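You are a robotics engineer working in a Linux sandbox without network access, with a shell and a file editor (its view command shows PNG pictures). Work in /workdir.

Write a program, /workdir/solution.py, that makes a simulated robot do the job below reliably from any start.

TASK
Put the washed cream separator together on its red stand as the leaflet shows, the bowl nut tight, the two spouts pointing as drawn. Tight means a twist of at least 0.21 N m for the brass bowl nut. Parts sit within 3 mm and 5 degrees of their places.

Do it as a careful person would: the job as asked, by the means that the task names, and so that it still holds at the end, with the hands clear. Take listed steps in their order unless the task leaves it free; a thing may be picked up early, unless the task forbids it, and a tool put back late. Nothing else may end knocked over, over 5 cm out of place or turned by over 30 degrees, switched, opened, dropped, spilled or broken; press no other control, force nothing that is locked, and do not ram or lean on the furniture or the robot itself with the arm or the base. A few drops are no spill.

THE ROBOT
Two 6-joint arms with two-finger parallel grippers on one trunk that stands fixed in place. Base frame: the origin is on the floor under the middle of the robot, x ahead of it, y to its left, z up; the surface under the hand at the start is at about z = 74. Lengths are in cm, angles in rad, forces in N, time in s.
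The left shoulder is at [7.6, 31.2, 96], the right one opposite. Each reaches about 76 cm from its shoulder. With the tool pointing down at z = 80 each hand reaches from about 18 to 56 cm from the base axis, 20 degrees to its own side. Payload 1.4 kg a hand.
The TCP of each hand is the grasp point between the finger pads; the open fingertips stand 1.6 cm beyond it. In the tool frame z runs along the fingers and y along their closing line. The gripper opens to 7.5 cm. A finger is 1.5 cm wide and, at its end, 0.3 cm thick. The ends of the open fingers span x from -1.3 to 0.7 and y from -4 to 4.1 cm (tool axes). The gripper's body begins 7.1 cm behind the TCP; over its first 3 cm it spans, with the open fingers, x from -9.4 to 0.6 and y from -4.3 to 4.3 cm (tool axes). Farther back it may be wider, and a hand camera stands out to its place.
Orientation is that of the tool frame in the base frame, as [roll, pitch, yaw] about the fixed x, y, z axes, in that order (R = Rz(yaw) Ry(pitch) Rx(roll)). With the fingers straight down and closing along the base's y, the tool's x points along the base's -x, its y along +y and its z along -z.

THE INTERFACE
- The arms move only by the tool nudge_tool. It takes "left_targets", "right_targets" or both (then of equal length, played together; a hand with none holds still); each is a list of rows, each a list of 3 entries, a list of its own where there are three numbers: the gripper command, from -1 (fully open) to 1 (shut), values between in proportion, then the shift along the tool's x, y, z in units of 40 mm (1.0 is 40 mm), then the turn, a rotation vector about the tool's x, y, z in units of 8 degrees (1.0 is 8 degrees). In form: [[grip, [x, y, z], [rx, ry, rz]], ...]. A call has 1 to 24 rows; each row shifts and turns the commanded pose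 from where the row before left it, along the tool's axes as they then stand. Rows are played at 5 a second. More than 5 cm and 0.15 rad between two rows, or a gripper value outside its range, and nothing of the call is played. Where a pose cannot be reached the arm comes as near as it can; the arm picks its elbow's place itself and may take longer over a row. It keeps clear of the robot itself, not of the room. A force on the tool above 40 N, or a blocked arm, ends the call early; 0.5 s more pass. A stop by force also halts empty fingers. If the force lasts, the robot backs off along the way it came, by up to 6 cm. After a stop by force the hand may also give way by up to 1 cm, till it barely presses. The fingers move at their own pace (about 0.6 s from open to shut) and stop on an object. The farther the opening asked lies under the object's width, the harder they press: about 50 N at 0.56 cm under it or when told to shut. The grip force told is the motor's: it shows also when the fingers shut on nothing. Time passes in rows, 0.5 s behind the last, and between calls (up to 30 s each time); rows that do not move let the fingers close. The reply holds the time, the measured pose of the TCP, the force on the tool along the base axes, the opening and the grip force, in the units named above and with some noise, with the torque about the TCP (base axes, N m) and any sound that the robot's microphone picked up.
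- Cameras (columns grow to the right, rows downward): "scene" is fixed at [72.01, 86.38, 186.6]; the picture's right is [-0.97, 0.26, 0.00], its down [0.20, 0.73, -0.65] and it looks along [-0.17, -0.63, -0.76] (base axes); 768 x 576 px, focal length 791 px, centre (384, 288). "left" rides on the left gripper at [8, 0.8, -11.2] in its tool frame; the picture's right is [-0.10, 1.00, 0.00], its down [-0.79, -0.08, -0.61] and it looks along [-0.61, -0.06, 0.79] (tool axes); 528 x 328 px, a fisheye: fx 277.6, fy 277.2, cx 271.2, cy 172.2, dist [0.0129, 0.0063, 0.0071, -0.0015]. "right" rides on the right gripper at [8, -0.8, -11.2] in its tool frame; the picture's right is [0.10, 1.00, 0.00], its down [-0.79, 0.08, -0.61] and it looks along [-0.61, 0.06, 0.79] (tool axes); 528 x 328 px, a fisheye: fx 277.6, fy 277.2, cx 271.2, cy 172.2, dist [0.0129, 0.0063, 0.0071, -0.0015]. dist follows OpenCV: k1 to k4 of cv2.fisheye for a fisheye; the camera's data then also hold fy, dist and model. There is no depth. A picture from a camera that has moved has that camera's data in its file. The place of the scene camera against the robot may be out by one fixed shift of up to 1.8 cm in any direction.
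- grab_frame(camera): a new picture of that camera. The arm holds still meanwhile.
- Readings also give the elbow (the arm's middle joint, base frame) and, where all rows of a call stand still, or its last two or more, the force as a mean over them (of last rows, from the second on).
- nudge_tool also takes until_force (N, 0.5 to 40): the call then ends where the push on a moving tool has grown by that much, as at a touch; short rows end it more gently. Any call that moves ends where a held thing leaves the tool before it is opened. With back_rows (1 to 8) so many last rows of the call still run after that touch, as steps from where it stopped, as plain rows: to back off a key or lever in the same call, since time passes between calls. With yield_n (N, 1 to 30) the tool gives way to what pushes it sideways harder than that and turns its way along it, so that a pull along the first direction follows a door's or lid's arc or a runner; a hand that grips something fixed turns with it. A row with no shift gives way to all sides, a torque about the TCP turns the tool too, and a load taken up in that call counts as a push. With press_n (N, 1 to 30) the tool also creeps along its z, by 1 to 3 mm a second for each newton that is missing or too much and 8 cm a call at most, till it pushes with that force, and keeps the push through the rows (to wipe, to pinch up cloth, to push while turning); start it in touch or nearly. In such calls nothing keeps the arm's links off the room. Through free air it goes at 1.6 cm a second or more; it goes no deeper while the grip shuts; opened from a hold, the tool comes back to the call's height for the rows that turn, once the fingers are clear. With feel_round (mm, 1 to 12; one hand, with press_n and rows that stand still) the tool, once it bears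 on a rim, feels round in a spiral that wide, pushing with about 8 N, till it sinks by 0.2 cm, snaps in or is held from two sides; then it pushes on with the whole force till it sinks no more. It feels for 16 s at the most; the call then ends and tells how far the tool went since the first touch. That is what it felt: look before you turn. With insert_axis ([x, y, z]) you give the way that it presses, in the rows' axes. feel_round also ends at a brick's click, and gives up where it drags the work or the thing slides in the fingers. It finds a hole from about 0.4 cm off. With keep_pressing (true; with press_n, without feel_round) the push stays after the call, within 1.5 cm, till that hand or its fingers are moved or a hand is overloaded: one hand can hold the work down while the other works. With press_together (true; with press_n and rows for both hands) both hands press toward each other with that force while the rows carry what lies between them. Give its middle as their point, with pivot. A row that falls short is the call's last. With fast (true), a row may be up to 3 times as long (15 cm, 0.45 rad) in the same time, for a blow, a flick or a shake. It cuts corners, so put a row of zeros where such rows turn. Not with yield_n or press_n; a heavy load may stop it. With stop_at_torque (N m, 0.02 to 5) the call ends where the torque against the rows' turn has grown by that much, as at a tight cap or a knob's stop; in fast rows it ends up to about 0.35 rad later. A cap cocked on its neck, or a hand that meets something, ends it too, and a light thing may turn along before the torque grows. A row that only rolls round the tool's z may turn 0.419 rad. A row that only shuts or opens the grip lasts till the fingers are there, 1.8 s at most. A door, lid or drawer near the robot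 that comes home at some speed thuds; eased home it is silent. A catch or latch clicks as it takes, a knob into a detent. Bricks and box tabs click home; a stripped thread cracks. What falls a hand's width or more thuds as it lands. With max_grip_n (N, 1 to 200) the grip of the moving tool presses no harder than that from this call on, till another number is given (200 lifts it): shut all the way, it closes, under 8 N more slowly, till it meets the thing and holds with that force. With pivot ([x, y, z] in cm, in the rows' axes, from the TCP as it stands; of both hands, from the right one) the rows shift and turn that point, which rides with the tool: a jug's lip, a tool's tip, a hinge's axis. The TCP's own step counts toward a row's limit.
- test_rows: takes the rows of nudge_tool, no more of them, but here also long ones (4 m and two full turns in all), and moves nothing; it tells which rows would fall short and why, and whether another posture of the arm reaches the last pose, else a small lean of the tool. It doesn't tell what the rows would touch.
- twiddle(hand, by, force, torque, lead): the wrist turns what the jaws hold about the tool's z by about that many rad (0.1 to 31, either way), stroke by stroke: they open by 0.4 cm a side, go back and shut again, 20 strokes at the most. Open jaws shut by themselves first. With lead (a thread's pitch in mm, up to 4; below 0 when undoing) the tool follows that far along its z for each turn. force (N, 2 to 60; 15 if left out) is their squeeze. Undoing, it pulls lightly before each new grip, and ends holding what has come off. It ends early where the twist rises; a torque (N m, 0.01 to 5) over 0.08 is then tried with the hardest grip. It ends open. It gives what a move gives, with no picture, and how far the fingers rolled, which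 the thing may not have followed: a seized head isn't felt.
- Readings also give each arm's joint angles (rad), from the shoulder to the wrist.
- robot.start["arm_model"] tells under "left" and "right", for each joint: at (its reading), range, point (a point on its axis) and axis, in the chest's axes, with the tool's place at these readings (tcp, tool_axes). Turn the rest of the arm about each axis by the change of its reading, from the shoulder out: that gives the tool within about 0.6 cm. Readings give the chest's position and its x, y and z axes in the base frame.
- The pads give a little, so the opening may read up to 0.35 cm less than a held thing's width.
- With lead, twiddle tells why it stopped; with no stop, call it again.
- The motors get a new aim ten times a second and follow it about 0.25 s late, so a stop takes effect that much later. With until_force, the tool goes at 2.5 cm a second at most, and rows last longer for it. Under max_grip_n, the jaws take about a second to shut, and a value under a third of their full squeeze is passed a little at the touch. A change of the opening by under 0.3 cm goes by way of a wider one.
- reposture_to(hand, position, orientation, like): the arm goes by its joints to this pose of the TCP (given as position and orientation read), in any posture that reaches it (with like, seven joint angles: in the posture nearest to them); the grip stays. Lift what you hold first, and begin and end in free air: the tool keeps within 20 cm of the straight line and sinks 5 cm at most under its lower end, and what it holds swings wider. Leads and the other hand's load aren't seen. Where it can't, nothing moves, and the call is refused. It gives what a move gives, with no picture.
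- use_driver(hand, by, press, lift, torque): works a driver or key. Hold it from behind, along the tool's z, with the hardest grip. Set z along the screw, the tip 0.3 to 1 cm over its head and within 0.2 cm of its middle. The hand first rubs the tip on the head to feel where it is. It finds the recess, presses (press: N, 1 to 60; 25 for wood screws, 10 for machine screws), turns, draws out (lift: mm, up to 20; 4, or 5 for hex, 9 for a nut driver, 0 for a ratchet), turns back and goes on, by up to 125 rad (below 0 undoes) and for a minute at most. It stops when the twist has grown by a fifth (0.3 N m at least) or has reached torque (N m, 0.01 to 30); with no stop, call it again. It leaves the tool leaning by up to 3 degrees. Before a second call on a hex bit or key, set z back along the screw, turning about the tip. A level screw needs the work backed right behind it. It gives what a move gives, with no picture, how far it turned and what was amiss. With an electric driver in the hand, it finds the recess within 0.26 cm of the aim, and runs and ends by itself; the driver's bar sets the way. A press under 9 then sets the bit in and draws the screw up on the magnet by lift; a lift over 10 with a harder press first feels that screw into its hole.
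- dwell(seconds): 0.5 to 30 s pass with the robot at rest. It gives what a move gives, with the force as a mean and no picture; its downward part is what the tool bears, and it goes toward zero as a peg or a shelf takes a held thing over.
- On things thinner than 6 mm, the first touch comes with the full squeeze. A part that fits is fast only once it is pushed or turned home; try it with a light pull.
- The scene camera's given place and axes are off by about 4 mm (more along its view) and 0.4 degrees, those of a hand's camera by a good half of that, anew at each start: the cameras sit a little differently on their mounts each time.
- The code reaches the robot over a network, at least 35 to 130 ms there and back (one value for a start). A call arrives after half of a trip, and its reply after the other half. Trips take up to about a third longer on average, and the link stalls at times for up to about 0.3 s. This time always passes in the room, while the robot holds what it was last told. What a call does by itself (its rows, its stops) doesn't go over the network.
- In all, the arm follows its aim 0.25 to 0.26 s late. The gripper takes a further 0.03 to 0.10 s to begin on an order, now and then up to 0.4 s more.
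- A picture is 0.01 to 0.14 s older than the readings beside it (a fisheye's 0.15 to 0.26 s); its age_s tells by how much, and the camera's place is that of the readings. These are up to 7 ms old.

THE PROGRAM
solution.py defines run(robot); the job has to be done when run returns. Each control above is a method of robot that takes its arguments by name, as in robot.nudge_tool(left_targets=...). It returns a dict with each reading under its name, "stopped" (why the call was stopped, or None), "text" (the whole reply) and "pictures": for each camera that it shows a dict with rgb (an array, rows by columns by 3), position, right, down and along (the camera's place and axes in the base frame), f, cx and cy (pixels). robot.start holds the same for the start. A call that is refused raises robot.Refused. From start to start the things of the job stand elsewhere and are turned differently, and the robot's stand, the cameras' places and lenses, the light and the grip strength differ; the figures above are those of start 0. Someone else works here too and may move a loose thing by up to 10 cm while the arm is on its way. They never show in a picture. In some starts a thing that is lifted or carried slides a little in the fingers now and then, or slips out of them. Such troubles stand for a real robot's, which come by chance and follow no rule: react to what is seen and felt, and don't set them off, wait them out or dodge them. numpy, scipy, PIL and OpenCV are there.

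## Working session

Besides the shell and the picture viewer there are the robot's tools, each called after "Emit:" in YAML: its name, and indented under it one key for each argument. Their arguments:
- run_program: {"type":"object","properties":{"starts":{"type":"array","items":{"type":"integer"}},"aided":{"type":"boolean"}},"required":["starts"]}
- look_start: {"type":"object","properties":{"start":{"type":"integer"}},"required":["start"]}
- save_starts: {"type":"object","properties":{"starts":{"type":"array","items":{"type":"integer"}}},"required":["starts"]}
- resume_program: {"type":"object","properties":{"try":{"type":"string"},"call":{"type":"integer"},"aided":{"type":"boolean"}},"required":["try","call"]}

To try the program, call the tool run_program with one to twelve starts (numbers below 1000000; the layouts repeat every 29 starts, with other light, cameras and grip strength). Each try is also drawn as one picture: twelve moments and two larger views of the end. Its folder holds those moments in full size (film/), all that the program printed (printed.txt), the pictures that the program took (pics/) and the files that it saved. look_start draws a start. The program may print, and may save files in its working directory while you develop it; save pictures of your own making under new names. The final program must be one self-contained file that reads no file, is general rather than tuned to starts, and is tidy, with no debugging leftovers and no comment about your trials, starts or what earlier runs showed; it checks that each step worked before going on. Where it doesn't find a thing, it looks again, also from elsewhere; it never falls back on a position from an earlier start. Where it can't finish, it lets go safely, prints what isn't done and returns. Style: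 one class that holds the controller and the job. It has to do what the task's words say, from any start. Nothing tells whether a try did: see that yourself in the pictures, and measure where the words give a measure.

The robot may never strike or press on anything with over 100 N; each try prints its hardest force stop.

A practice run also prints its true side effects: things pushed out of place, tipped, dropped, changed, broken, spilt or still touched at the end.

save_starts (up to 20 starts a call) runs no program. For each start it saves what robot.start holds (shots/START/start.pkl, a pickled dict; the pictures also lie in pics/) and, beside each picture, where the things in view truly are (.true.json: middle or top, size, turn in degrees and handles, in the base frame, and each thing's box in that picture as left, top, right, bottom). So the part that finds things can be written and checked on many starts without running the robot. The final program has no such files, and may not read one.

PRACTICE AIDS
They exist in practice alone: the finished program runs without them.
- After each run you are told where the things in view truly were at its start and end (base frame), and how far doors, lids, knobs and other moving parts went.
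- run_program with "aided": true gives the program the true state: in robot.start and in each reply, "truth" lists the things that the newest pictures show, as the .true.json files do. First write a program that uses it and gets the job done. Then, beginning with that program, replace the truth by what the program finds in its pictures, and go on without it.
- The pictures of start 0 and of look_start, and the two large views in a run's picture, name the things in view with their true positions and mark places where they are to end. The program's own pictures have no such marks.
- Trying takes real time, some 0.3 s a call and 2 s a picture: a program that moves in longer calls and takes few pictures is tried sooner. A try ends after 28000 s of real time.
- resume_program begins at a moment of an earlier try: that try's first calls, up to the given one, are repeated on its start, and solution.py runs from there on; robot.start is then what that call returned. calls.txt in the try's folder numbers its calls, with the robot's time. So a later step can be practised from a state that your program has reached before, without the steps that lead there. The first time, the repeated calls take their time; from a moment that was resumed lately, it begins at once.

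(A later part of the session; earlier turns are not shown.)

```bash
cd /workdir; sed -n 1180,1275p solution.py; echo ...; sed -n 1490,1800p solution.py
```

```text
                    for other in sorted(views, key=lambda other: other is not source):
                        self.examine(other, [thing])

    def note_bare_table(self, view):
        pixels = project(view, SPOTS)
        green = sample(colour_map(view, "table"), pixels[None])[0] > 0.5
        self.bare_table |= green & ~self.behind_robot(view, SPOTS)

    def look_round(self, lookouts):
        """Pictures from each hand at these lookouts; one without a stand-off lies close to the arm's root."""
        views = []
        for hand in HANDS:
            stands = [self.place(stand) for stand in self.named("stand")] or [np.array([48.0, 0, TABLE])]
            way, self.arms[hand].grip = stands[0] - arm_base(hand), -1.0
            for swing, tilt, standoff in lookouts:
                swing = max(azimuth(way) * SIDE[hand] + swing * DEG, -65 * DEG)
                reach, height = (np.clip(np.hypot(*way[:2]) - standoff, 27, 45), 101) if standoff else (20, 95)
                goal = self.around(hand, swing, reach, height, tilt * DEG)
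                if self.risk(hand, goal[None], 7.5)[0] < 0.9:
                    self.travel(hand, goal, rest=3)
                    views.append(self.look(hand))
            self.park(hand)
        return views

    def survey(self):
        """Finds the stand and the parts."""
        views = [self.take_view("scene", self.robot.start["pictures"]["scene"])]
        for hand in HANDS:
            self.park(hand)
        views.append(self.look("scene"))
        self.search(views, ["stand"])
        self.search(views, ["chamber", "yellow spout", "float"], least=0.7)
        views += self.look_round(OVERVIEW)
        self.search(views)
        for view in views:
            self.note_bare_table(view)
        if any(map(self.missing, NEEDED)):
            self.search(self.look_round(INWARD) + [self.look("scene")])
        self.loose("stand")

    def find_again(self, view, thing):
        """Searches for a thing that this view missed, and for any neighbours that went with it."""
        views, near = [view, self.look("scene")], self.place(thing).copy()
        for other in self.standing():
            sightings = [seen(each, other) for each in views]
            if other is thing or (False in sightings and True not in sightings and not other.fitted):
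                self.forget(other)
        self.search(views, near=near)

    def approach(self, point, standoff=12):
        """Points the hand that gets there best at a place, so that its camera sees it from close by."""
        standoffs, tilts = standoff + np.array([0, 8, 16])[:, None, None], np.arange(-20, 56, 10) * DEG
        tools = pose(point, tool_axes(BEARINGS[:, None], tilts)) @ pose(-standoffs[..., None] * UP)
        wishes = 0.05 * standoffs + 0.4 * np.abs(tilts)
        costs = np.array([penalty(self.risk(hand, tools, 7.5, carrying=None, alone=True)) + wishes
                          + 0.3 * wrap(bearing_of(tools) - azimuth(point - arm_base(hand))) ** 2
                          + 0.01 * level_gap(self.tool(hand)[:3, 3], point) for hand in HANDS])
        side, *best = np.unravel_index(costs.argmin(), costs.shape)
        hand = HANDS[side]
        self.park(OTHER[hand])
        self.arms[hand].grip = -1.0
        self.travel(hand, tools[tuple(best)], rest=3)
        return hand

    def look_near(self, place):
        """Searches for missing things round a place."""
        for hand in HANDS:
            self.park(hand)
        self.search([self.look("scene"), self.look(self.approach(place, 22))], near=place)

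    def loose(self, kind):
        """The things of this kind that are still to be fitted; looks from elsewhere until there is one."""
        for lookouts in (None, OVERVIEW, INWARD, OUTWARD):
            if lookouts:
                self.search(self.look_round(lookouts) + [self.look("scene")], least=0.5)
            if self.waiting(kind):
                return self.waiting(kind)
        raise Unfinished(f"the {kind} is nowhere to be seen")

    # ------------------------------------------------------------ planning

    def gaps(self, points, but=None, table=True):
        """How far points are from the things, their rests and the table."""
        x, y, z = points.reshape(-1, 3).T.copy()
        gaps = z - (TABLE if table else 0)
        standing = [thing for thing in self.standing() if thing is not but]
        for shape, place in [(thing.shape, self.place(thing)) for thing in standing] + self.all_rests():
            near = np.flatnonzero((np.abs(y - place[1]) < shape.radius + 7) & (z < place[2] + shape.height + 7))
            radii = np.hypot(x[near] - place[0], y[near] - place[1])
            gaps[near] = np.minimum(gaps[near], gap_to(shape, radii, z[near] - place[2]))
        gaps = gaps.reshape(points.shape[:-1])
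        for thing in standing:
            if thing.kind in PIPES:
                axis, radius = PIPES[thing.kind]
                gaps = np.minimum(gaps, gap_to_spheres(points, transform(self.thing_pose(thing), axis), radius + 0.4))
        return gaps
...
            return lengths * (0.05 + penalty(np.maximum(risks[..., 1:], risks[..., :-1]))), risks

        joints, dice, best = joints_for(hand, poses)[0], np.random.default_rng(len(poses)), Record(cost=np.inf)
        for count in range(60):
            marks = np.r_[0, np.cumsum(norm(np.diff(joints, axis=0) * JOINT_LEVERS))]
            even = np.linspace(0, marks[-1], int(marks[-1] / 2) + 5)
            joints = vector(*(np.interp(even, marks, angles) for angles in joints.T))
            costs, risks = rate(joints)
            if costs.sum() < best.cost:
                best = Record(cost=costs.sum(), legs=[arm_chain(hand, joints)[0]], risk=risks.max())
            if best.risk < max(0.6 + 0.01 * count, risks[0] + 0.01, risks[-1] + 0.01):
                break
            middle = dice.choice(len(costs), p=costs / costs.sum())
            piece = joints[max(middle - dice.integers(3, 25), 0):middle + dice.integers(4, 25)]
            bump = np.sin(np.linspace(0, np.pi, len(piece)))[:, None]
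            bends = bump * dice.normal(size=(6, 1, 6)) * dice.uniform(0.02, 0.25) * len(piece) / JOINT_LEVERS
            trials = np.array([piece, np.linspace(piece[0], piece[-1], len(piece)), *(piece + bends), *(piece - bends)])
            piece[:] = trials[rate(trials)[0].sum(1).argmin()]
        return best

    # ------------------------------------------------------------ moving

    def play(self, hand, rows, **guards):
        """Plays rows; True if all of them ran."""
        arm = self.arms[hand]
        for first in range(0, len(rows), 24):
            try:
                self.readings = self.robot.nudge_tool(**{hand + "_targets": rows[first:first + 24]}, **guards)
            except self.robot.Refused as refusal:
                raise Unfinished(f"a move was refused ({refusal})") from refusal
            short = any(words in self.readings["text"] for words in ("out of reach", "would meet"))
            if self.readings["stopped"] or short:
                for halted in HANDS if self.readings["stopped"] else [hand]:  # a stop halts both arms where they are
                    self.arms[halted].aim, self.arms[halted].lead = self.reading(halted), np.zeros(6)
                if arm.held and "left the tool" in self.readings["text"]:
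                    arm.emptied = True
                    raise Mishap(f"the {arm.held.kind} has slipped out of the fingers")
                return False
        return True

    def move(self, hand, *legs, pace=3.0, rest=1, lead="none", **guards):
        """Takes the tool along these legs at pace cm a row; a single pose is reached in a straight line.

        The soft arm trails its command. lead says how far the command is to stay ahead of it:
        "none", "same" as in the last move, or "now" for as far as it is at present.
        """
        arm = self.arms[hand]
        start, rows = self.tool(hand, arm.aim), []
        if lead != "same":
            arm.lead = step_between(self.tool(hand), start) * (lead == "now")
        for leg in legs:
            path = line(start, stepped(leg, arm.lead)) if leg.ndim == 2 else stepped(leg, arm.lead)
            steps = step_between(path[:-1], path[1:])
            offsets = joints_for(hand, path)[0] - self.joints(hand, path)[0]
            # The arm's error follows a change of posture slowly, so such a change gets more rows.
            effort = np.max([np.abs(np.diff(offsets, axis=0)).max(1) / 0.016,
                             norm(steps[:, :3]) / pace,
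                             norm(steps[:, 3:]) / 0.12 + 1e-4], 0)
            effort = np.r_[0, np.cumsum(effort)]
            marks = np.interp(np.linspace(0, effort[-1], int(effort[-1] + 2))[1:], effort, np.arange(len(path)))
            index = np.minimum(marks.astype(int), len(steps) - 1)
            poses = stepped(path[index], (marks - index)[:, None] * steps[index])
            joints = self.joints(hand, poses)[0]
            for aim in arm_chain(hand, joints + np.maximum(LEAST_BEND - joints[:, 2:3], 0) * BEND)[0]:
                row = step_between(np.eye(4), inverse(arm.aim) @ aim)
                parts = int(max(norm(row[:3]) / 4.8, norm(row[3:]) / 0.145)) + 1
                for aim in stepped(arm.aim, np.linspace(0, 1, parts + 1)[1:, None] * step_between(arm.aim, aim)):
                    row = step_between(np.eye(4), inverse(arm.aim) @ aim)
                    rows.append([arm.grip, (row[:3] / 4).tolist(), (row[3:] / (8 * DEG)).tolist()])
                    arm.aim = aim
            start = path[-1]
        return self.play(hand, rows + [[arm.grip, [0, 0, 0], [0, 0, 0]]] * rest, **guards)

    def miss(self, hand, goal):
        return step_between(self.tool(hand), goal)

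    def settle(self, hand, goal, tolerance=0.07, rounds=4):
        """Corrects the tool's pose until it is this close to the goal, unless that makes it worse."""
        before = np.full(6, 9.0)
        for _ in range(rounds):
            miss = self.miss(hand, goal) * [1, 1, 0.5, 4, 4, 2]
            if not tolerance < norm(miss) < 1.5 * norm(before) + 0.3:
                return
            stuck = level_gap(miss, before) < 0.3 * norm(before[:2]) and norm(miss[:2]) < 0.3
            self.move(hand, pose(stuck * miss[:3] * [1, 1, 0]) @ goal, pace=0.5, lead="now")
            before = miss

    def push(self, hand, shift, **guards):
        """Shifts the command by a little, wherever the tool is."""
        arm = self.arms[hand]
        row = [arm.grip, (shift @ arm.aim[:3, :3] / 12).tolist(), [0, 0, 0]]
        arm.aim = pose(shift) @ arm.aim
        self.play(hand, [row] * 3, **guards)

    def travel(self, hand, goal, rest=2):
        """Takes the tool round all known obstacles to the goal."""
        for _ in range(3):
            route = self.route(hand, self.tool(hand, self.arms[hand].aim), goal)
            if not route.clear:
                raise Mishap(f"there is no clear way for the {hand} arm")
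            if self.move(hand, *route.legs, pace=1.8 if route.risk > 0.7 else 3.0, rest=rest):
                return
            if self.readings["stopped"]:
                break
        raise Mishap(f"the {hand} arm stopped on its way")

    def open_to(self, hand, width):
        self.arms[hand].grip = float(np.clip(1 - width / 3.75, -1, 1))
        self.play(hand, [[self.arms[hand].grip, [0, 0, 0], [0, 0, 0]]])

    def shut(self, hand, force):
        self.arms[hand].grip = 1.0
        self.play(hand, [[1.0, [0, 0, 0], [0, 0, 0]]] * 2, max_grip_n=force)

    def around(self, hand, swing, reach, height, tilt):
        """A tool pose in the arm's own plane; swing counts outward from straight ahead."""
        place = arm_base(hand) * [1, 1, 0] + reach * heading(swing * SIDE[hand]) + height * UP
        return pose(place, tool_axes(swing * SIDE[hand], tilt))

    def park(self, hand):
        goal = self.around(hand, 65 * DEG, 26, 100, 8 * DEG)
        if norm(self.miss(hand, goal)[:3]) > 4:
            self.arms[hand].grip = -1.0
            self.travel(hand, goal)

    # ------------------------------------------------------------ picking up

    def hover(self, hand, thing, tool, opening):
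        """Brings the tool to this pose counted from a part's place, and sees that the part is still there."""
        self.park(OTHER[hand])
        self.arms[hand].grip = 1 - opening / 3.75
        yaw = thing.yaw
        for _ in range(3):
            self.travel(hand, pose(self.place(thing)) @ tool, rest=3)
            view = self.look(hand)
            if not (thing.fitted or seen(view, thing) or seen(self.look("scene"), thing)):
                self.find_again(view, thing)
                raise Mishap(f"the {thing.kind} is not where it was")
            if abs(wrap(thing.yaw - yaw)) > 8 * DEG:
                raise Mishap(f"the {thing.kind} points another way than it seemed")
            if norm(self.miss(hand, pose(self.place(thing)) @ tool)[:3]) < 1.2:
                return

    def drag(self, plan):
        """Draws a part that is too far off for a grip nearer over the table."""
        hand, thing = plan.hand, plan.thing
        self.hover(hand, thing, raised(plan.tool, 3), 0)
        touch = pose(self.place(thing)) @ plan.tool
        self.settle(hand, raised(touch, 1.5), tolerance=0.2)
        self.move(hand, raised(touch, -0.8), pace=0.4, rest=3, lead="now", until_force=18)
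        self.move(hand, pose(plan.pull) @ raised(touch, -0.8), pace=0.4, rest=3, lead="same")
        self.move(hand, pose(plan.pull) @ raised(touch, 3.5), pace=0.8, rest=3)
        self.state[thing.slot] += 0.7 * plan.pull
        self.doubt(thing, 1.0)
        view = self.look(hand)
        if not seen(view, thing):
            self.find_again(view, thing)

    def pick(self, plan, lift):
        """Takes a part as planned and lifts it by so much."""
        hand, thing, way, arm = plan.hand, plan.thing, plan.way, self.arms[plan.hand]
        clear = thing.shape.height - way.floor

        def grasp(height=0.0):
            return pose(self.place(thing) + height * UP, spin(plan.bearing * UP)) @ plan.approach

        self.hover(hand, thing, pose(-self.place(thing)) @ grasp(clear + 2), way.opening)
        self.move(hand, grasp(clear + 0.4), pace=0.8, lead="now")
        self.settle(hand, grasp(clear + 0.4), tolerance=0.15)
        arrived = self.move(hand, grasp(), pace=0.6, lead="now", until_force=16)
        if arrived:
            self.settle(hand, grasp(), tolerance=0.12, rounds=2)
            self.shut(hand, way.force)
        if not arrived or not -min(0.45, 0.6 * way.width) < self.width(hand) - way.width < (0.45 if way.wall else 0.28):
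            self.open_to(hand, way.opening)
            self.move(hand, grasp(clear + 2), pace=1, rest=3)
            self.doubt(thing, 0.6, 0.1)
            self.look("scene")
            raise Mishap(f"the fingers missed the {thing.kind}")
        self.take_up(plan)
        self.move(hand, raised(self.tool(hand), lift), pace=0.8, rest=3, lead="now")
        self.check_hold(hand)
        if not way.wall and self.thing_pose(thing)[2, 3] < (self.tool(hand) @ arm.grasp)[2, 3] - 1:
            raise Mishap(f"the {thing.kind} has slid down in the fingers")

    def take_up(self, plan):
        """Notes that the hand now holds the thing, about as planned."""
        arm, thing = self.arms[plan.hand], plan.thing
        arm.held, arm.way, arm.emptied = thing, plan.way, False
        arm.grasp = inverse(plan.grip) @ pose(axes=spin((thing.yaw - plan.bearing) * UP))
        self.fade(plan.hand, SLIDE, 0, SLIDE_SPREAD)
        if thing.fitted:
            self.jostle(0.15)
        else:
            thing.home = self.place(thing).copy()
        self.assume(thing, None)
        thing.yaw_doubt, thing.votes = thing.yaw_doubt + (8 + 5 * plan.short) * DEG, 0
        for rider in self.things:
            if rider.fitted and rider.fitted.onto == thing.kind:
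                rider.seated, rider.tries = None, 0

    def holds(self, hand):
        """Measures how the part lies in the fingers, large ones also from afar; False if it is gone."""
        arm = self.arms[hand]
        if arm.emptied or self.width(hand) < arm.way.width - 1:
            return False
        sightings = [seen(self.look(hand), arm.held)]
        if arm.held.kind in LARGE_PARTS or not sightings[0]:
            sightings.append(seen(self.look("scene"), arm.held))
        arm.hold_seen = any(sightings)
        return arm.hold_seen or not arm.way.wall

    def check_hold(self, hand):
        if not self.holds(hand):
            raise Mishap(f"the {self.arms[hand].held.kind} has slipped out of the fingers")

    # ------------------------------------------------------------ putting down

    def lower(self, hand, target, aside):
        """Lowers the held part onto its target, passing each narrow place with care; True if it got there."""
        arm, floor = self.arms[hand], target.seat + target.drop

        def goal(height):
            place = np.r_[self.centre(target)[:2] + aside, TABLE + height]
            facing = azimuth(self.thing_pose(arm.held)[:3, 0])
            may_turn = height > target.gates[0] + 1 or abs(wrap(yaw - facing)) < 10 * DEG
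            return pose(place, spin((yaw if may_turn else facing) * UP)) @ inverse(self.hold(hand))

        for _ in range(3):
            yaw = self.best_yaw(hand, target)[0]
            self.travel(hand, goal(target.gates[0] + 2), rest=3)
            self.check_hold(hand)
            if norm(self.miss(hand, goal(target.gates[0] + 2)) * [1, 1, 0.7, 6, 6, 6]) < 1.3:
                break
        if target.carrier and not arm.hold_seen:
            raise Mishap(f"it cannot be seen how the {target.kind} lies in the fingers")
        for gate in target.gates:
            self.move(hand, goal(gate + 0.5), pace=0.5, rest=3, lead="now", until_force=18)
            if gate == target.gates[0] or target.kind in LARGE_PARTS:
                self.check_hold(hand)
            self.settle(hand, goal(gate + 0.35))
        for width in (0.28, 0.45):
            free = (self.move(hand, goal(floor + 0.3), pace=0.4, rest=2, lead="now", until_force=18)
                    and self.miss(hand, goal(floor + 0.3))[2] > -0.3)
            self.move(hand, goal(floor - 0.1), pace=0.3, rest=3, lead="now" if free else "same", until_force=18)
            if target.snug:
                return self.work_in(hand, target, goal(floor - 0.1))
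            # Rubbing a stacked part drags the ones under it, so fresh attempts come first.
            if self.miss(hand, goal(floor))[2] < -0.25 and (any(aside) or target.kind not in STACKED_PARTS):
                self.rub(hand, goal(floor - 0.1), width)
            felt = self.thing_pose(arm.held)[2, 3]
            self.jostle(0.08)
            self.check_hold(hand)
            frame = self.thing_pose(arm.held)
            height = max(frame[2, 3], felt - 0.15) - TABLE
            if height < floor + 0.3 and lean(frame) < 8 * DEG:
                return True
            if height > target.gates[-1] - 0.1:
                break
            self.move(hand, goal(height), pace=0.3)
        return False

    def rub(self, hand, tool, width):
        """Takes the tool round this pose in a spiral that widens and narrows again."""
        turns = np.linspace(0, 6 * np.pi, 37)
        spiral = pose(width * np.sin(turns / 6)[:, None] * heading(turns))
        self.move(hand, spiral @ tool, pace=0.12, rest=3, lead="same", until_force=18)

    def work_in(self, hand, target, tool):
        """Rubs a snug part round, each time more toward the side that is caught; True if it is down."""
        for _ in range(4):
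            self.rub(hand, tool, 0.28)
            self.check_hold(hand)
            frame = self.thing_pose(self.arms[hand].held)
            if lean(frame) > 1.8 * DEG:
                tool = pose(-0.3 * unit(frame[:3, 2] * [1, 1, 0])) @ tool
            elif frame[2, 3] > TABLE + target.seat + 0.25:
                tool = pose((self.centre(target) - frame[:3, 3]) * [1, 1, 0]) @ tool
            else:
                break
        return frame[2, 3] < TABLE + target.gates[-1] + 0.3

    def true_up(self, hand, target):
        """Uses the play of a part that is down in its seat to centre it, and to point its pipe.

        A slender part is centred where it is held, so that it is left upright.
        """
        arm = self.arms[hand]
        guide = self.named("stand")[0] if target.kind in STACKED_PARTS else target.carrier
        for _ in range(3):
            frame = self.thing_pose(arm.held)
            middle = transform(frame, arm.held.shape.slender * arm.way.floor * UP)[0]
            turn = 0.0 if target.yaw is None else wrap(target.yaw - azimuth(frame[:3, 0]))
            step = np.r_[(self.place(guide) - middle)[:2], 0, 0, 0, turn * (abs(turn) < 10 * DEG)]
            if norm(step[:3]) < 0.09 and abs(step[5]) < DEG:
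                return
            self.settle(hand, stepped(frame, step) @ inverse(self.hold(hand)), tolerance=0.06)
            self.jostle(0.08)
            self.check_hold(hand)

    def let_go(self, hand, target):
        """Opens the fingers, and takes the part to stand at its target."""
        arm = self.arms[hand]
        thing = arm.held
        thing.yaw, thing.yaw_doubt = azimuth(self.thing_pose(thing)[:3, 0]), thing.yaw_doubt + 2 * DEG
        self.open_to(hand, arm.way.opening)
        arm.held = None
        self.assume(thing, target)

    def misfit(self, thing, hand):
        """How far from its seat a fitted part is seen, with 1 as the most that will do; None if it is not seen."""
```

```bash
cd /workdir; sed -n 1800,2127p solution.py
```

```text
        """How far from its seat a fitted part is seen, with 1 as the most that will do; None if it is not seen."""
        target, stand = self.target(thing.fitted), self.named("stand")[0]
        if thing.shape.slender:  # its foot is out of sight in a socket
            self.set_place(thing, [*self.centre(target)[:2], TABLE + target.seat], (0.05, 0.05, 0.3), target.carrier)
        else:
            self.set_place(thing, self.place(thing), (0.15, 0.15, 0.3), stand)
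        thing.wobble = 4 * DEG
        views = [self.look(hand, [thing])]
        if thing.kind in LARGE_PARTS or not seen(views[0], thing):
            views.append(self.look("scene", [thing]))
        views = [view for view in views if seen(view, thing) and view.fits[thing.slot.start].score > 0.4 * target.snug]
        thing.wobble = 0.0
        if not views:
            return None
        leans = [lean(view.fits[thing.slot.start].pose) for view in views]
        leaning = np.prod(leans) ** (1 / len(leans)) if thing.shape.slender else min(leans)
        for view in views:
            self.examine(view, [thing] if leaning < 3 * DEG and thing.kind in STACKED_PARTS else [])
        rise = (self.place(thing)[2] - self.place(stand)[2] - target.seat) / target.rise
        if thing.kind in INNER_PARTS:  # their outlines run into each other, so only their height tells
            return rise
        return max(rise, leaning / (3 * DEG), level_gap(self.place(thing), self.centre(target)) / 0.45)

    def inspect(self, thing, hand):
        """Notes whether a fitted part sits right; one without play is then known to be just there."""
        misfit = self.misfit(thing, hand)
        if misfit is not None:
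            seated = bool(misfit < 1 + (0.07 if thing.shape.slender else 0.2) * thing.tries)
        else:
            seated = True if thing.guided and thing.kind in INNER_PARTS else None
        if seated and thing.kind not in STACKED_PARTS:
            self.assume(thing, self.target(thing.fitted))
        thing.seated = seated

    def lies_about(self, thing, place):
        """Searches the table round a place for a part that is not seen; True if it is found there."""
        self.forget(thing)
        self.look_near(np.r_[place[:2], TABLE])
        return not self.missing(thing.kind)

    def confirm(self, thing):
        """Whether a fitted part sits right. One not yet seen is looked at from afar, and searched for if it is gone."""
        for standoff in (12, 20):
            if thing.seated is None:
                self.inspect(thing, self.approach(self.place(thing) + thing.shape.height / 2 * UP, standoff))
        if thing.seated is None:
            if self.lies_about(thing, self.place(thing)) or not thing.guided:
                raise Mishap(f"the {thing.kind} is not seen in its seat")
            self.things.append(thing)
            thing.seated = thing.tries > 1
        return thing.seated

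    def put(self, hand, target):
        """Brings the held part to its target and lets go; where it is caught, it tries a little to each side."""
        thing = self.arms[hand].held
        for aside in ((0, 0), (0, 0), (0.15, 0), (-0.15, 0), (0, 0.15), (0, -0.15)):
            if self.lower(hand, target, aside):
                return self.leave(hand, target)
            rise = TABLE + target.gates[0] + 2 - self.thing_pose(thing)[2, 3]
            self.move(hand, raised(self.tool(hand), rise), pace=0.8)
        raise Mishap(f"the {thing.kind} does not go in")

    def leave(self, hand, target):
        """Lets go of a part that is down at its target, looks how it sits, and raises the hand clear of it."""
        thing = self.arms[hand].held
        if target.carrier and target.kind in LARGE_PARTS:
            self.true_up(hand, target)
        self.let_go(hand, target)
        if thing.fitted:
            thing.guided = True
            self.inspect(thing, hand)
            thing.tries += 1
        top = TABLE + max(target.gates[0], target.seat + thing.shape.height)
        tips = transform(self.tool(hand), FINGERTIP)[0, 2]
        self.move(hand, raised(self.tool(hand), top + 1.5 - tips), pace=1, rest=3, lead="now")

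    def set_down(self, hand, step):
        """Puts the held part out of the hand: back on its rest, or on a free spot of the table."""
        thing = self.arms[hand].held
        spots = [] if thing.kind in RESTS else self.free_spots(thing)
        targets = [self.target(step, spot) for spot in spots or [thing.home]]
        self.put(hand, min(targets, key=lambda target: self.best_yaw(hand, target)[1]))

    def recover(self, step):
        """Frees the hands after a mishap, and looks for a part that has been lost."""
        for hand in HANDS:
            thing = self.arms[hand].held
            if thing and self.holds(hand):
                self.set_down(hand, step)
            elif thing:
                last, target = self.thing_pose(thing)[:3, 3], self.target(step)
                self.let_go(hand, target)
                self.move(hand, raised(self.tool(hand), 3), pace=1)
                if not self.lies_about(thing, last) and level_gap(last, self.centre(target)) < 3:
                    self.things.append(thing)  # it may have fallen into its seat

    # ------------------------------------------------------------ the bowl nut

    def steady_bowl(self, hand, base, hold):
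        """Grips the bowl by the flange of its base, so that it cannot spin on the stand."""
        def grasp(back=0.0):
            return pose(self.place(base)) @ hold @ pose(-back * UP)

        self.arms[hand].grip = -1.0
        self.travel(hand, grasp(6), rest=3)
        self.look(hand)
        self.move(hand, grasp(3.5), pace=0.8, rest=3, lead="now")
        self.look(hand)
        self.settle(hand, grasp(3.5), tolerance=0.1)
        if self.move(hand, grasp(), pace=0.6, lead="now", until_force=18):
            self.settle(hand, grasp(), tolerance=0.15, rounds=1)
            # Where the fingertips end short of the bowl's middle, the arm uses what reach it has left.
            short = transform(inverse(self.tool(hand)), self.place(base))[0, 2] - FINGERTIP[2]
            stretch = min(short, joints_for(hand, self.arms[hand].aim)[1] - 0.42)
            if stretch > 0.15:
                self.push(hand, stretch * heading(bearing_of(hold)))
        self.shut(hand, EDGE_GRIP.force)
        if not EDGE_GRIP.width < self.width(hand) < FLANGE_GRIP.width + 0.4:
            raise Mishap("the fingers missed the bowl's flange")
        if self.width(hand) > FLANGE_GRIP.width - 0.4:  # on its near edge, a hard squeeze would wedge them off
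            self.shut(hand, FLANGE_GRIP.force)
            self.push(hand, -0.5 * UP, until_force=15)

    def nut_rise(self, base, nut):
        """How far the nut still is above the hood."""
        return self.place(nut)[2] - self.place(base)[2] + base.fitted.seat - NUT_HOME

    def screw(self, plan, base, nut):
        """Turns the nut stroke by stroke until it is down and has taken the twist twice running.

        The bowl can rock on the stand, so the strokes keep to the axis that was seen before the first.
        """
        hand, way, stops, higher = plan.hand, GRIPS["nut"][0], 0, 0.0

        def on_nut(shares, height=0.0):
            turns = plan.start - np.asarray(shares, float)[..., None] * plan.stroke
            return pose(self.place(nut) + (height + higher) * UP, spin(turns * UP)) @ plan.grip

        self.arms[hand].grip = 1 - way.opening / 3.75
        self.travel(hand, on_nut(0, 3), rest=3)
        self.look(hand)
        self.move(hand, on_nut(0), pace=0.6, rest=3, lead="now", until_force=18)
        self.look(hand)
        for _ in range(int(11 * 2 * np.pi / plan.stroke)):
            if self.width(OTHER[hand]) < EDGE_GRIP.width - 1:
                raise Mishap("the bowl has slipped out of the steadying hand")
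            self.settle(hand, on_nut(0), tolerance=0.2, rounds=1)
            self.shut(hand, NUT_GRIP)
            if not -0.4 < self.width(hand) - way.width < 0.7 or higher > 0.5:
                raise Mishap("the fingers missed the nut")
            if self.width(hand) > way.width + 0.2:  # they are on the hood's neck
                self.open_to(hand, way.opening)
                higher += 0.15
                continue
            self.move(hand, on_nut(np.linspace(0, 1, 13), -0.2), rest=2, lead="now", stop_at_torque=NUT_TWIST)
            twisted = "torque" in (self.readings["stopped"] or "")
            done = wrap(plan.start - bearing_of(self.tool(hand))) / plan.stroke
            self.open_to(hand, way.opening)
            self.state[nut.slot] -= min(NUT_PITCH * done * plan.stroke / (2 * np.pi), self.nut_rise(base, nut)) * UP
            self.move(hand, on_nut(np.linspace(done, 0, 13)), rest=3)
            stops = stops + 1 if twisted else 0
            if stops >= (2 if self.nut_rise(base, nut) < 0.5 else 4):
                return
        raise Mishap("the nut does not come tight")

    def release_bowl(self, turner, steadier):
        self.open_to(turner, 6)
        self.move(turner, raised(self.tool(turner), 3), pace=1)
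        self.park(turner)
        self.push(steadier, 0.5 * UP)
        self.open_to(steadier, 7.5)
        self.move(steadier, self.tool(steadier) @ pose(-6 * UP), pace=0.8, rest=3, lead="now")

    def tighten(self):
        """Screws the nut down with one hand while the other steadies the bowl."""
        base, nut = self.named("base")[0], self.named("nut")[0]
        for _ in range(3):
            plan = self.plan_turning(base)
            if plan.cost > 2 * IMPOSSIBLE:
                raise Unfinished("the two hands cannot both reach the bowl")
            turner, steadier = plan.hand, OTHER[plan.hand]
            try:
                self.park(turner)
                self.steady_bowl(steadier, base, plan.hold)
                self.screw(plan, base, nut)
                tight = True
            except Mishap as mishap:
                print(f"Trying again: {mishap}.")
                tight = False
            self.release_bowl(turner, steadier)
            self.set_place(nut, np.r_[self.place(base)[:2], self.place(nut)[2]], (0.1, 0.1, 0.25), base)
            self.look(steadier)
            if tight and self.nut_rise(base, nut) < 0.35:
                return
        raise Unfinished("the bowl nut could not be tightened")

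    # ------------------------------------------------------------ the job

    def carry(self, plan, target, seated=False):
        """Takes a part to its target; one that is seated there already is only eased up and trued."""
        if plan.cost > IMPOSSIBLE:
            raise Mishap(f"no hand can reach the {target.kind}")
        try:
            self.pick(plan, 0.25 if seated else lift_for(plan.thing))
        except Mishap:
            self.failures.append(plan)
            raise
        (self.leave if seated else self.put)(plan.hand, target)

    def bring_nearer(self, thing, step, later):
        """Moves a part that will be awkward to fetch in the later scene to a better place; True if it did so."""
        cost = later.plan(later.same(thing), later.target(step)).cost
        if cost < AWKWARD:
            return False
        relay = self.plan_relay(thing, step, later, self.free_spots(thing))
        drag = self.plan_drag(thing)
        if min(cost, relay.cost) > 7 and drag.risk < 1.6 and thing.shape.height < 2.5 and not thing.resting:
            self.drag(drag)
        elif relay.cost < cost - 1:
            self.carry(relay.plan, relay.target)
        else:
            return False
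        return True

    def fetch_early(self, step):
        """Moves a step's part to a better place while the growing separator does not yet bar the way to it."""
        for _ in range(6):
            try:
                self.recover(step)
                later = self.imagined()
                for earlier in LEAFLET[:LEAFLET.index(step)]:
                    for thing in later.waiting(earlier.kind)[:1]:
                        later.assume(thing, later.target(earlier))
                if not any(self.bring_nearer(self.same(thing), step, later) for thing in later.waiting(step.kind)[:1]):
                    return
            except Mishap as mishap:
                print(f"Trying again: {mishap}.")
        self.recover(step)

    def pointing_error(self, thing):
        """How far a fitted part's pipe is from the way that the leaflet shows."""
        if not (thing.fitted and thing.kind in PIPES):
            return 0.0
        stand = self.named("stand")[0]
        for marked in (stand, thing):
            for lookout in range(3):
                if marked.yaw_doubt > DEG:
                    mark = transform(self.thing_pose(marked), (8 * (marked.yaw_doubt < 1), 0, 4))[0]
                    self.look(self.approach(mark, 10 + 5 * lookout))
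        if max(stand.yaw_doubt, thing.yaw_doubt) > 20 * DEG:
            raise Unfinished(f"it cannot be seen which way the {thing.kind} has to point")
        return abs(wrap(thing.yaw - stand.yaw - thing.fitted.turn))

    def off_centre(self, thing):
        """How far the play of the stacked parts has let this one stray from the stand's axis."""
        return level_gap(self.place(thing), self.place(self.named("stand")[0])) * (thing.kind in STACKED_PARTS)

    def take_off(self, thing, step):
        """Takes a fitted part off again and puts it on a free spot of the table."""
        targets = [self.target(step, spot) for spot in self.free_spots(thing)[:4] or [thing.home]]
        self.carry(*min(((self.plan(thing, target), target) for target in targets), key=lambda way: way[0].cost))

    def fit(self, step, leeway=0):
        """Carries out one step of the leaflet, and again as long as the result is not right.

        With each try a little more is let pass. True if there was nothing to do.
        """
        for tries in range(leeway, 11 if self.readings["time_s"] < PATIENCE else 4):
            try:
                self.recover(step)
                placed = [thing for thing in self.things if thing.fitted == step]
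                thing = (placed or self.loose(step.kind))[0]
                error = self.pointing_error(thing) if placed and self.confirm(thing) else np.pi
                if error > (1.8 + 0.3 * tries) * DEG or self.off_centre(thing) > 0.15 + 0.025 * tries:
                    if placed or not self.bring_nearer(thing, step, self):
                        self.carry(self.plan(thing, self.target(step)), self.target(step), seated=error < 8 * DEG)
                elif step.onto in PIPES and tries < 6 and max(map(self.pointing_error, self.things)) > 3.5 * DEG:
                    print(f"A spout has turned under the {thing.kind}, which has to come off again.")
                    self.take_off(thing, step)
                    self.fit(self.named(step.onto)[0].fitted)
                else:
                    return tries == leeway
            except Mishap as mishap:
                print(f"Trying again: {mishap}.")
        raise Unfinished(f"the {step.kind} could not be fitted")

    def stand_down(self, step):
        """Puts down what is still held and takes both hands clear."""
        for action in (partial(self.recover, step), *(partial(self.park, hand) for hand in HANDS)):
            try:
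                action()
            except (Mishap, Unfinished) as trouble:
                print(f"While clearing away: {trouble}.")

    def review(self):
        """Looks the finished separator over with the hands clear, and names the parts that are not right."""
        for hand in HANDS:
            self.park(hand)
        self.jostle(0.15)
        view = self.look("scene")
        visible = [thing for thing in self.things if thing.kind in (*STACKED_PARTS, "plug")]
        return [thing.kind for thing in visible
                if seen(view, thing) is False or self.off_centre(thing) > 0.35 or self.pointing_error(thing) > 5 * DEG]

    def run(self):
        steps = list(LEAFLET)
        try:
            self.survey()
            for step in LEAFLET[1:]:
                self.fetch_early(step)
            while steps:
                self.fit(steps[0])
                if steps[0].kind == "nut":
                    self.tighten()
                steps.pop(0)
            for _ in range(3):  # putting the plug in may have shifted the tank
                if all([self.fit(step, leeway=2) for step in LEAFLET[-2:]]):
                    break
            wrong = self.review()
            print(f"Not sitting right: {', '.join(wrong)}." if wrong else "The cream separator is put together.")
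        except (Mishap, Unfinished) as trouble:
            print(f"Stopped: {trouble}. Not done: {', '.join(step.kind for step in steps) or 'the last check'}.")
        self.stand_down((steps or LEAFLET)[0])


def run(robot):
    Assembler(robot).run()
```

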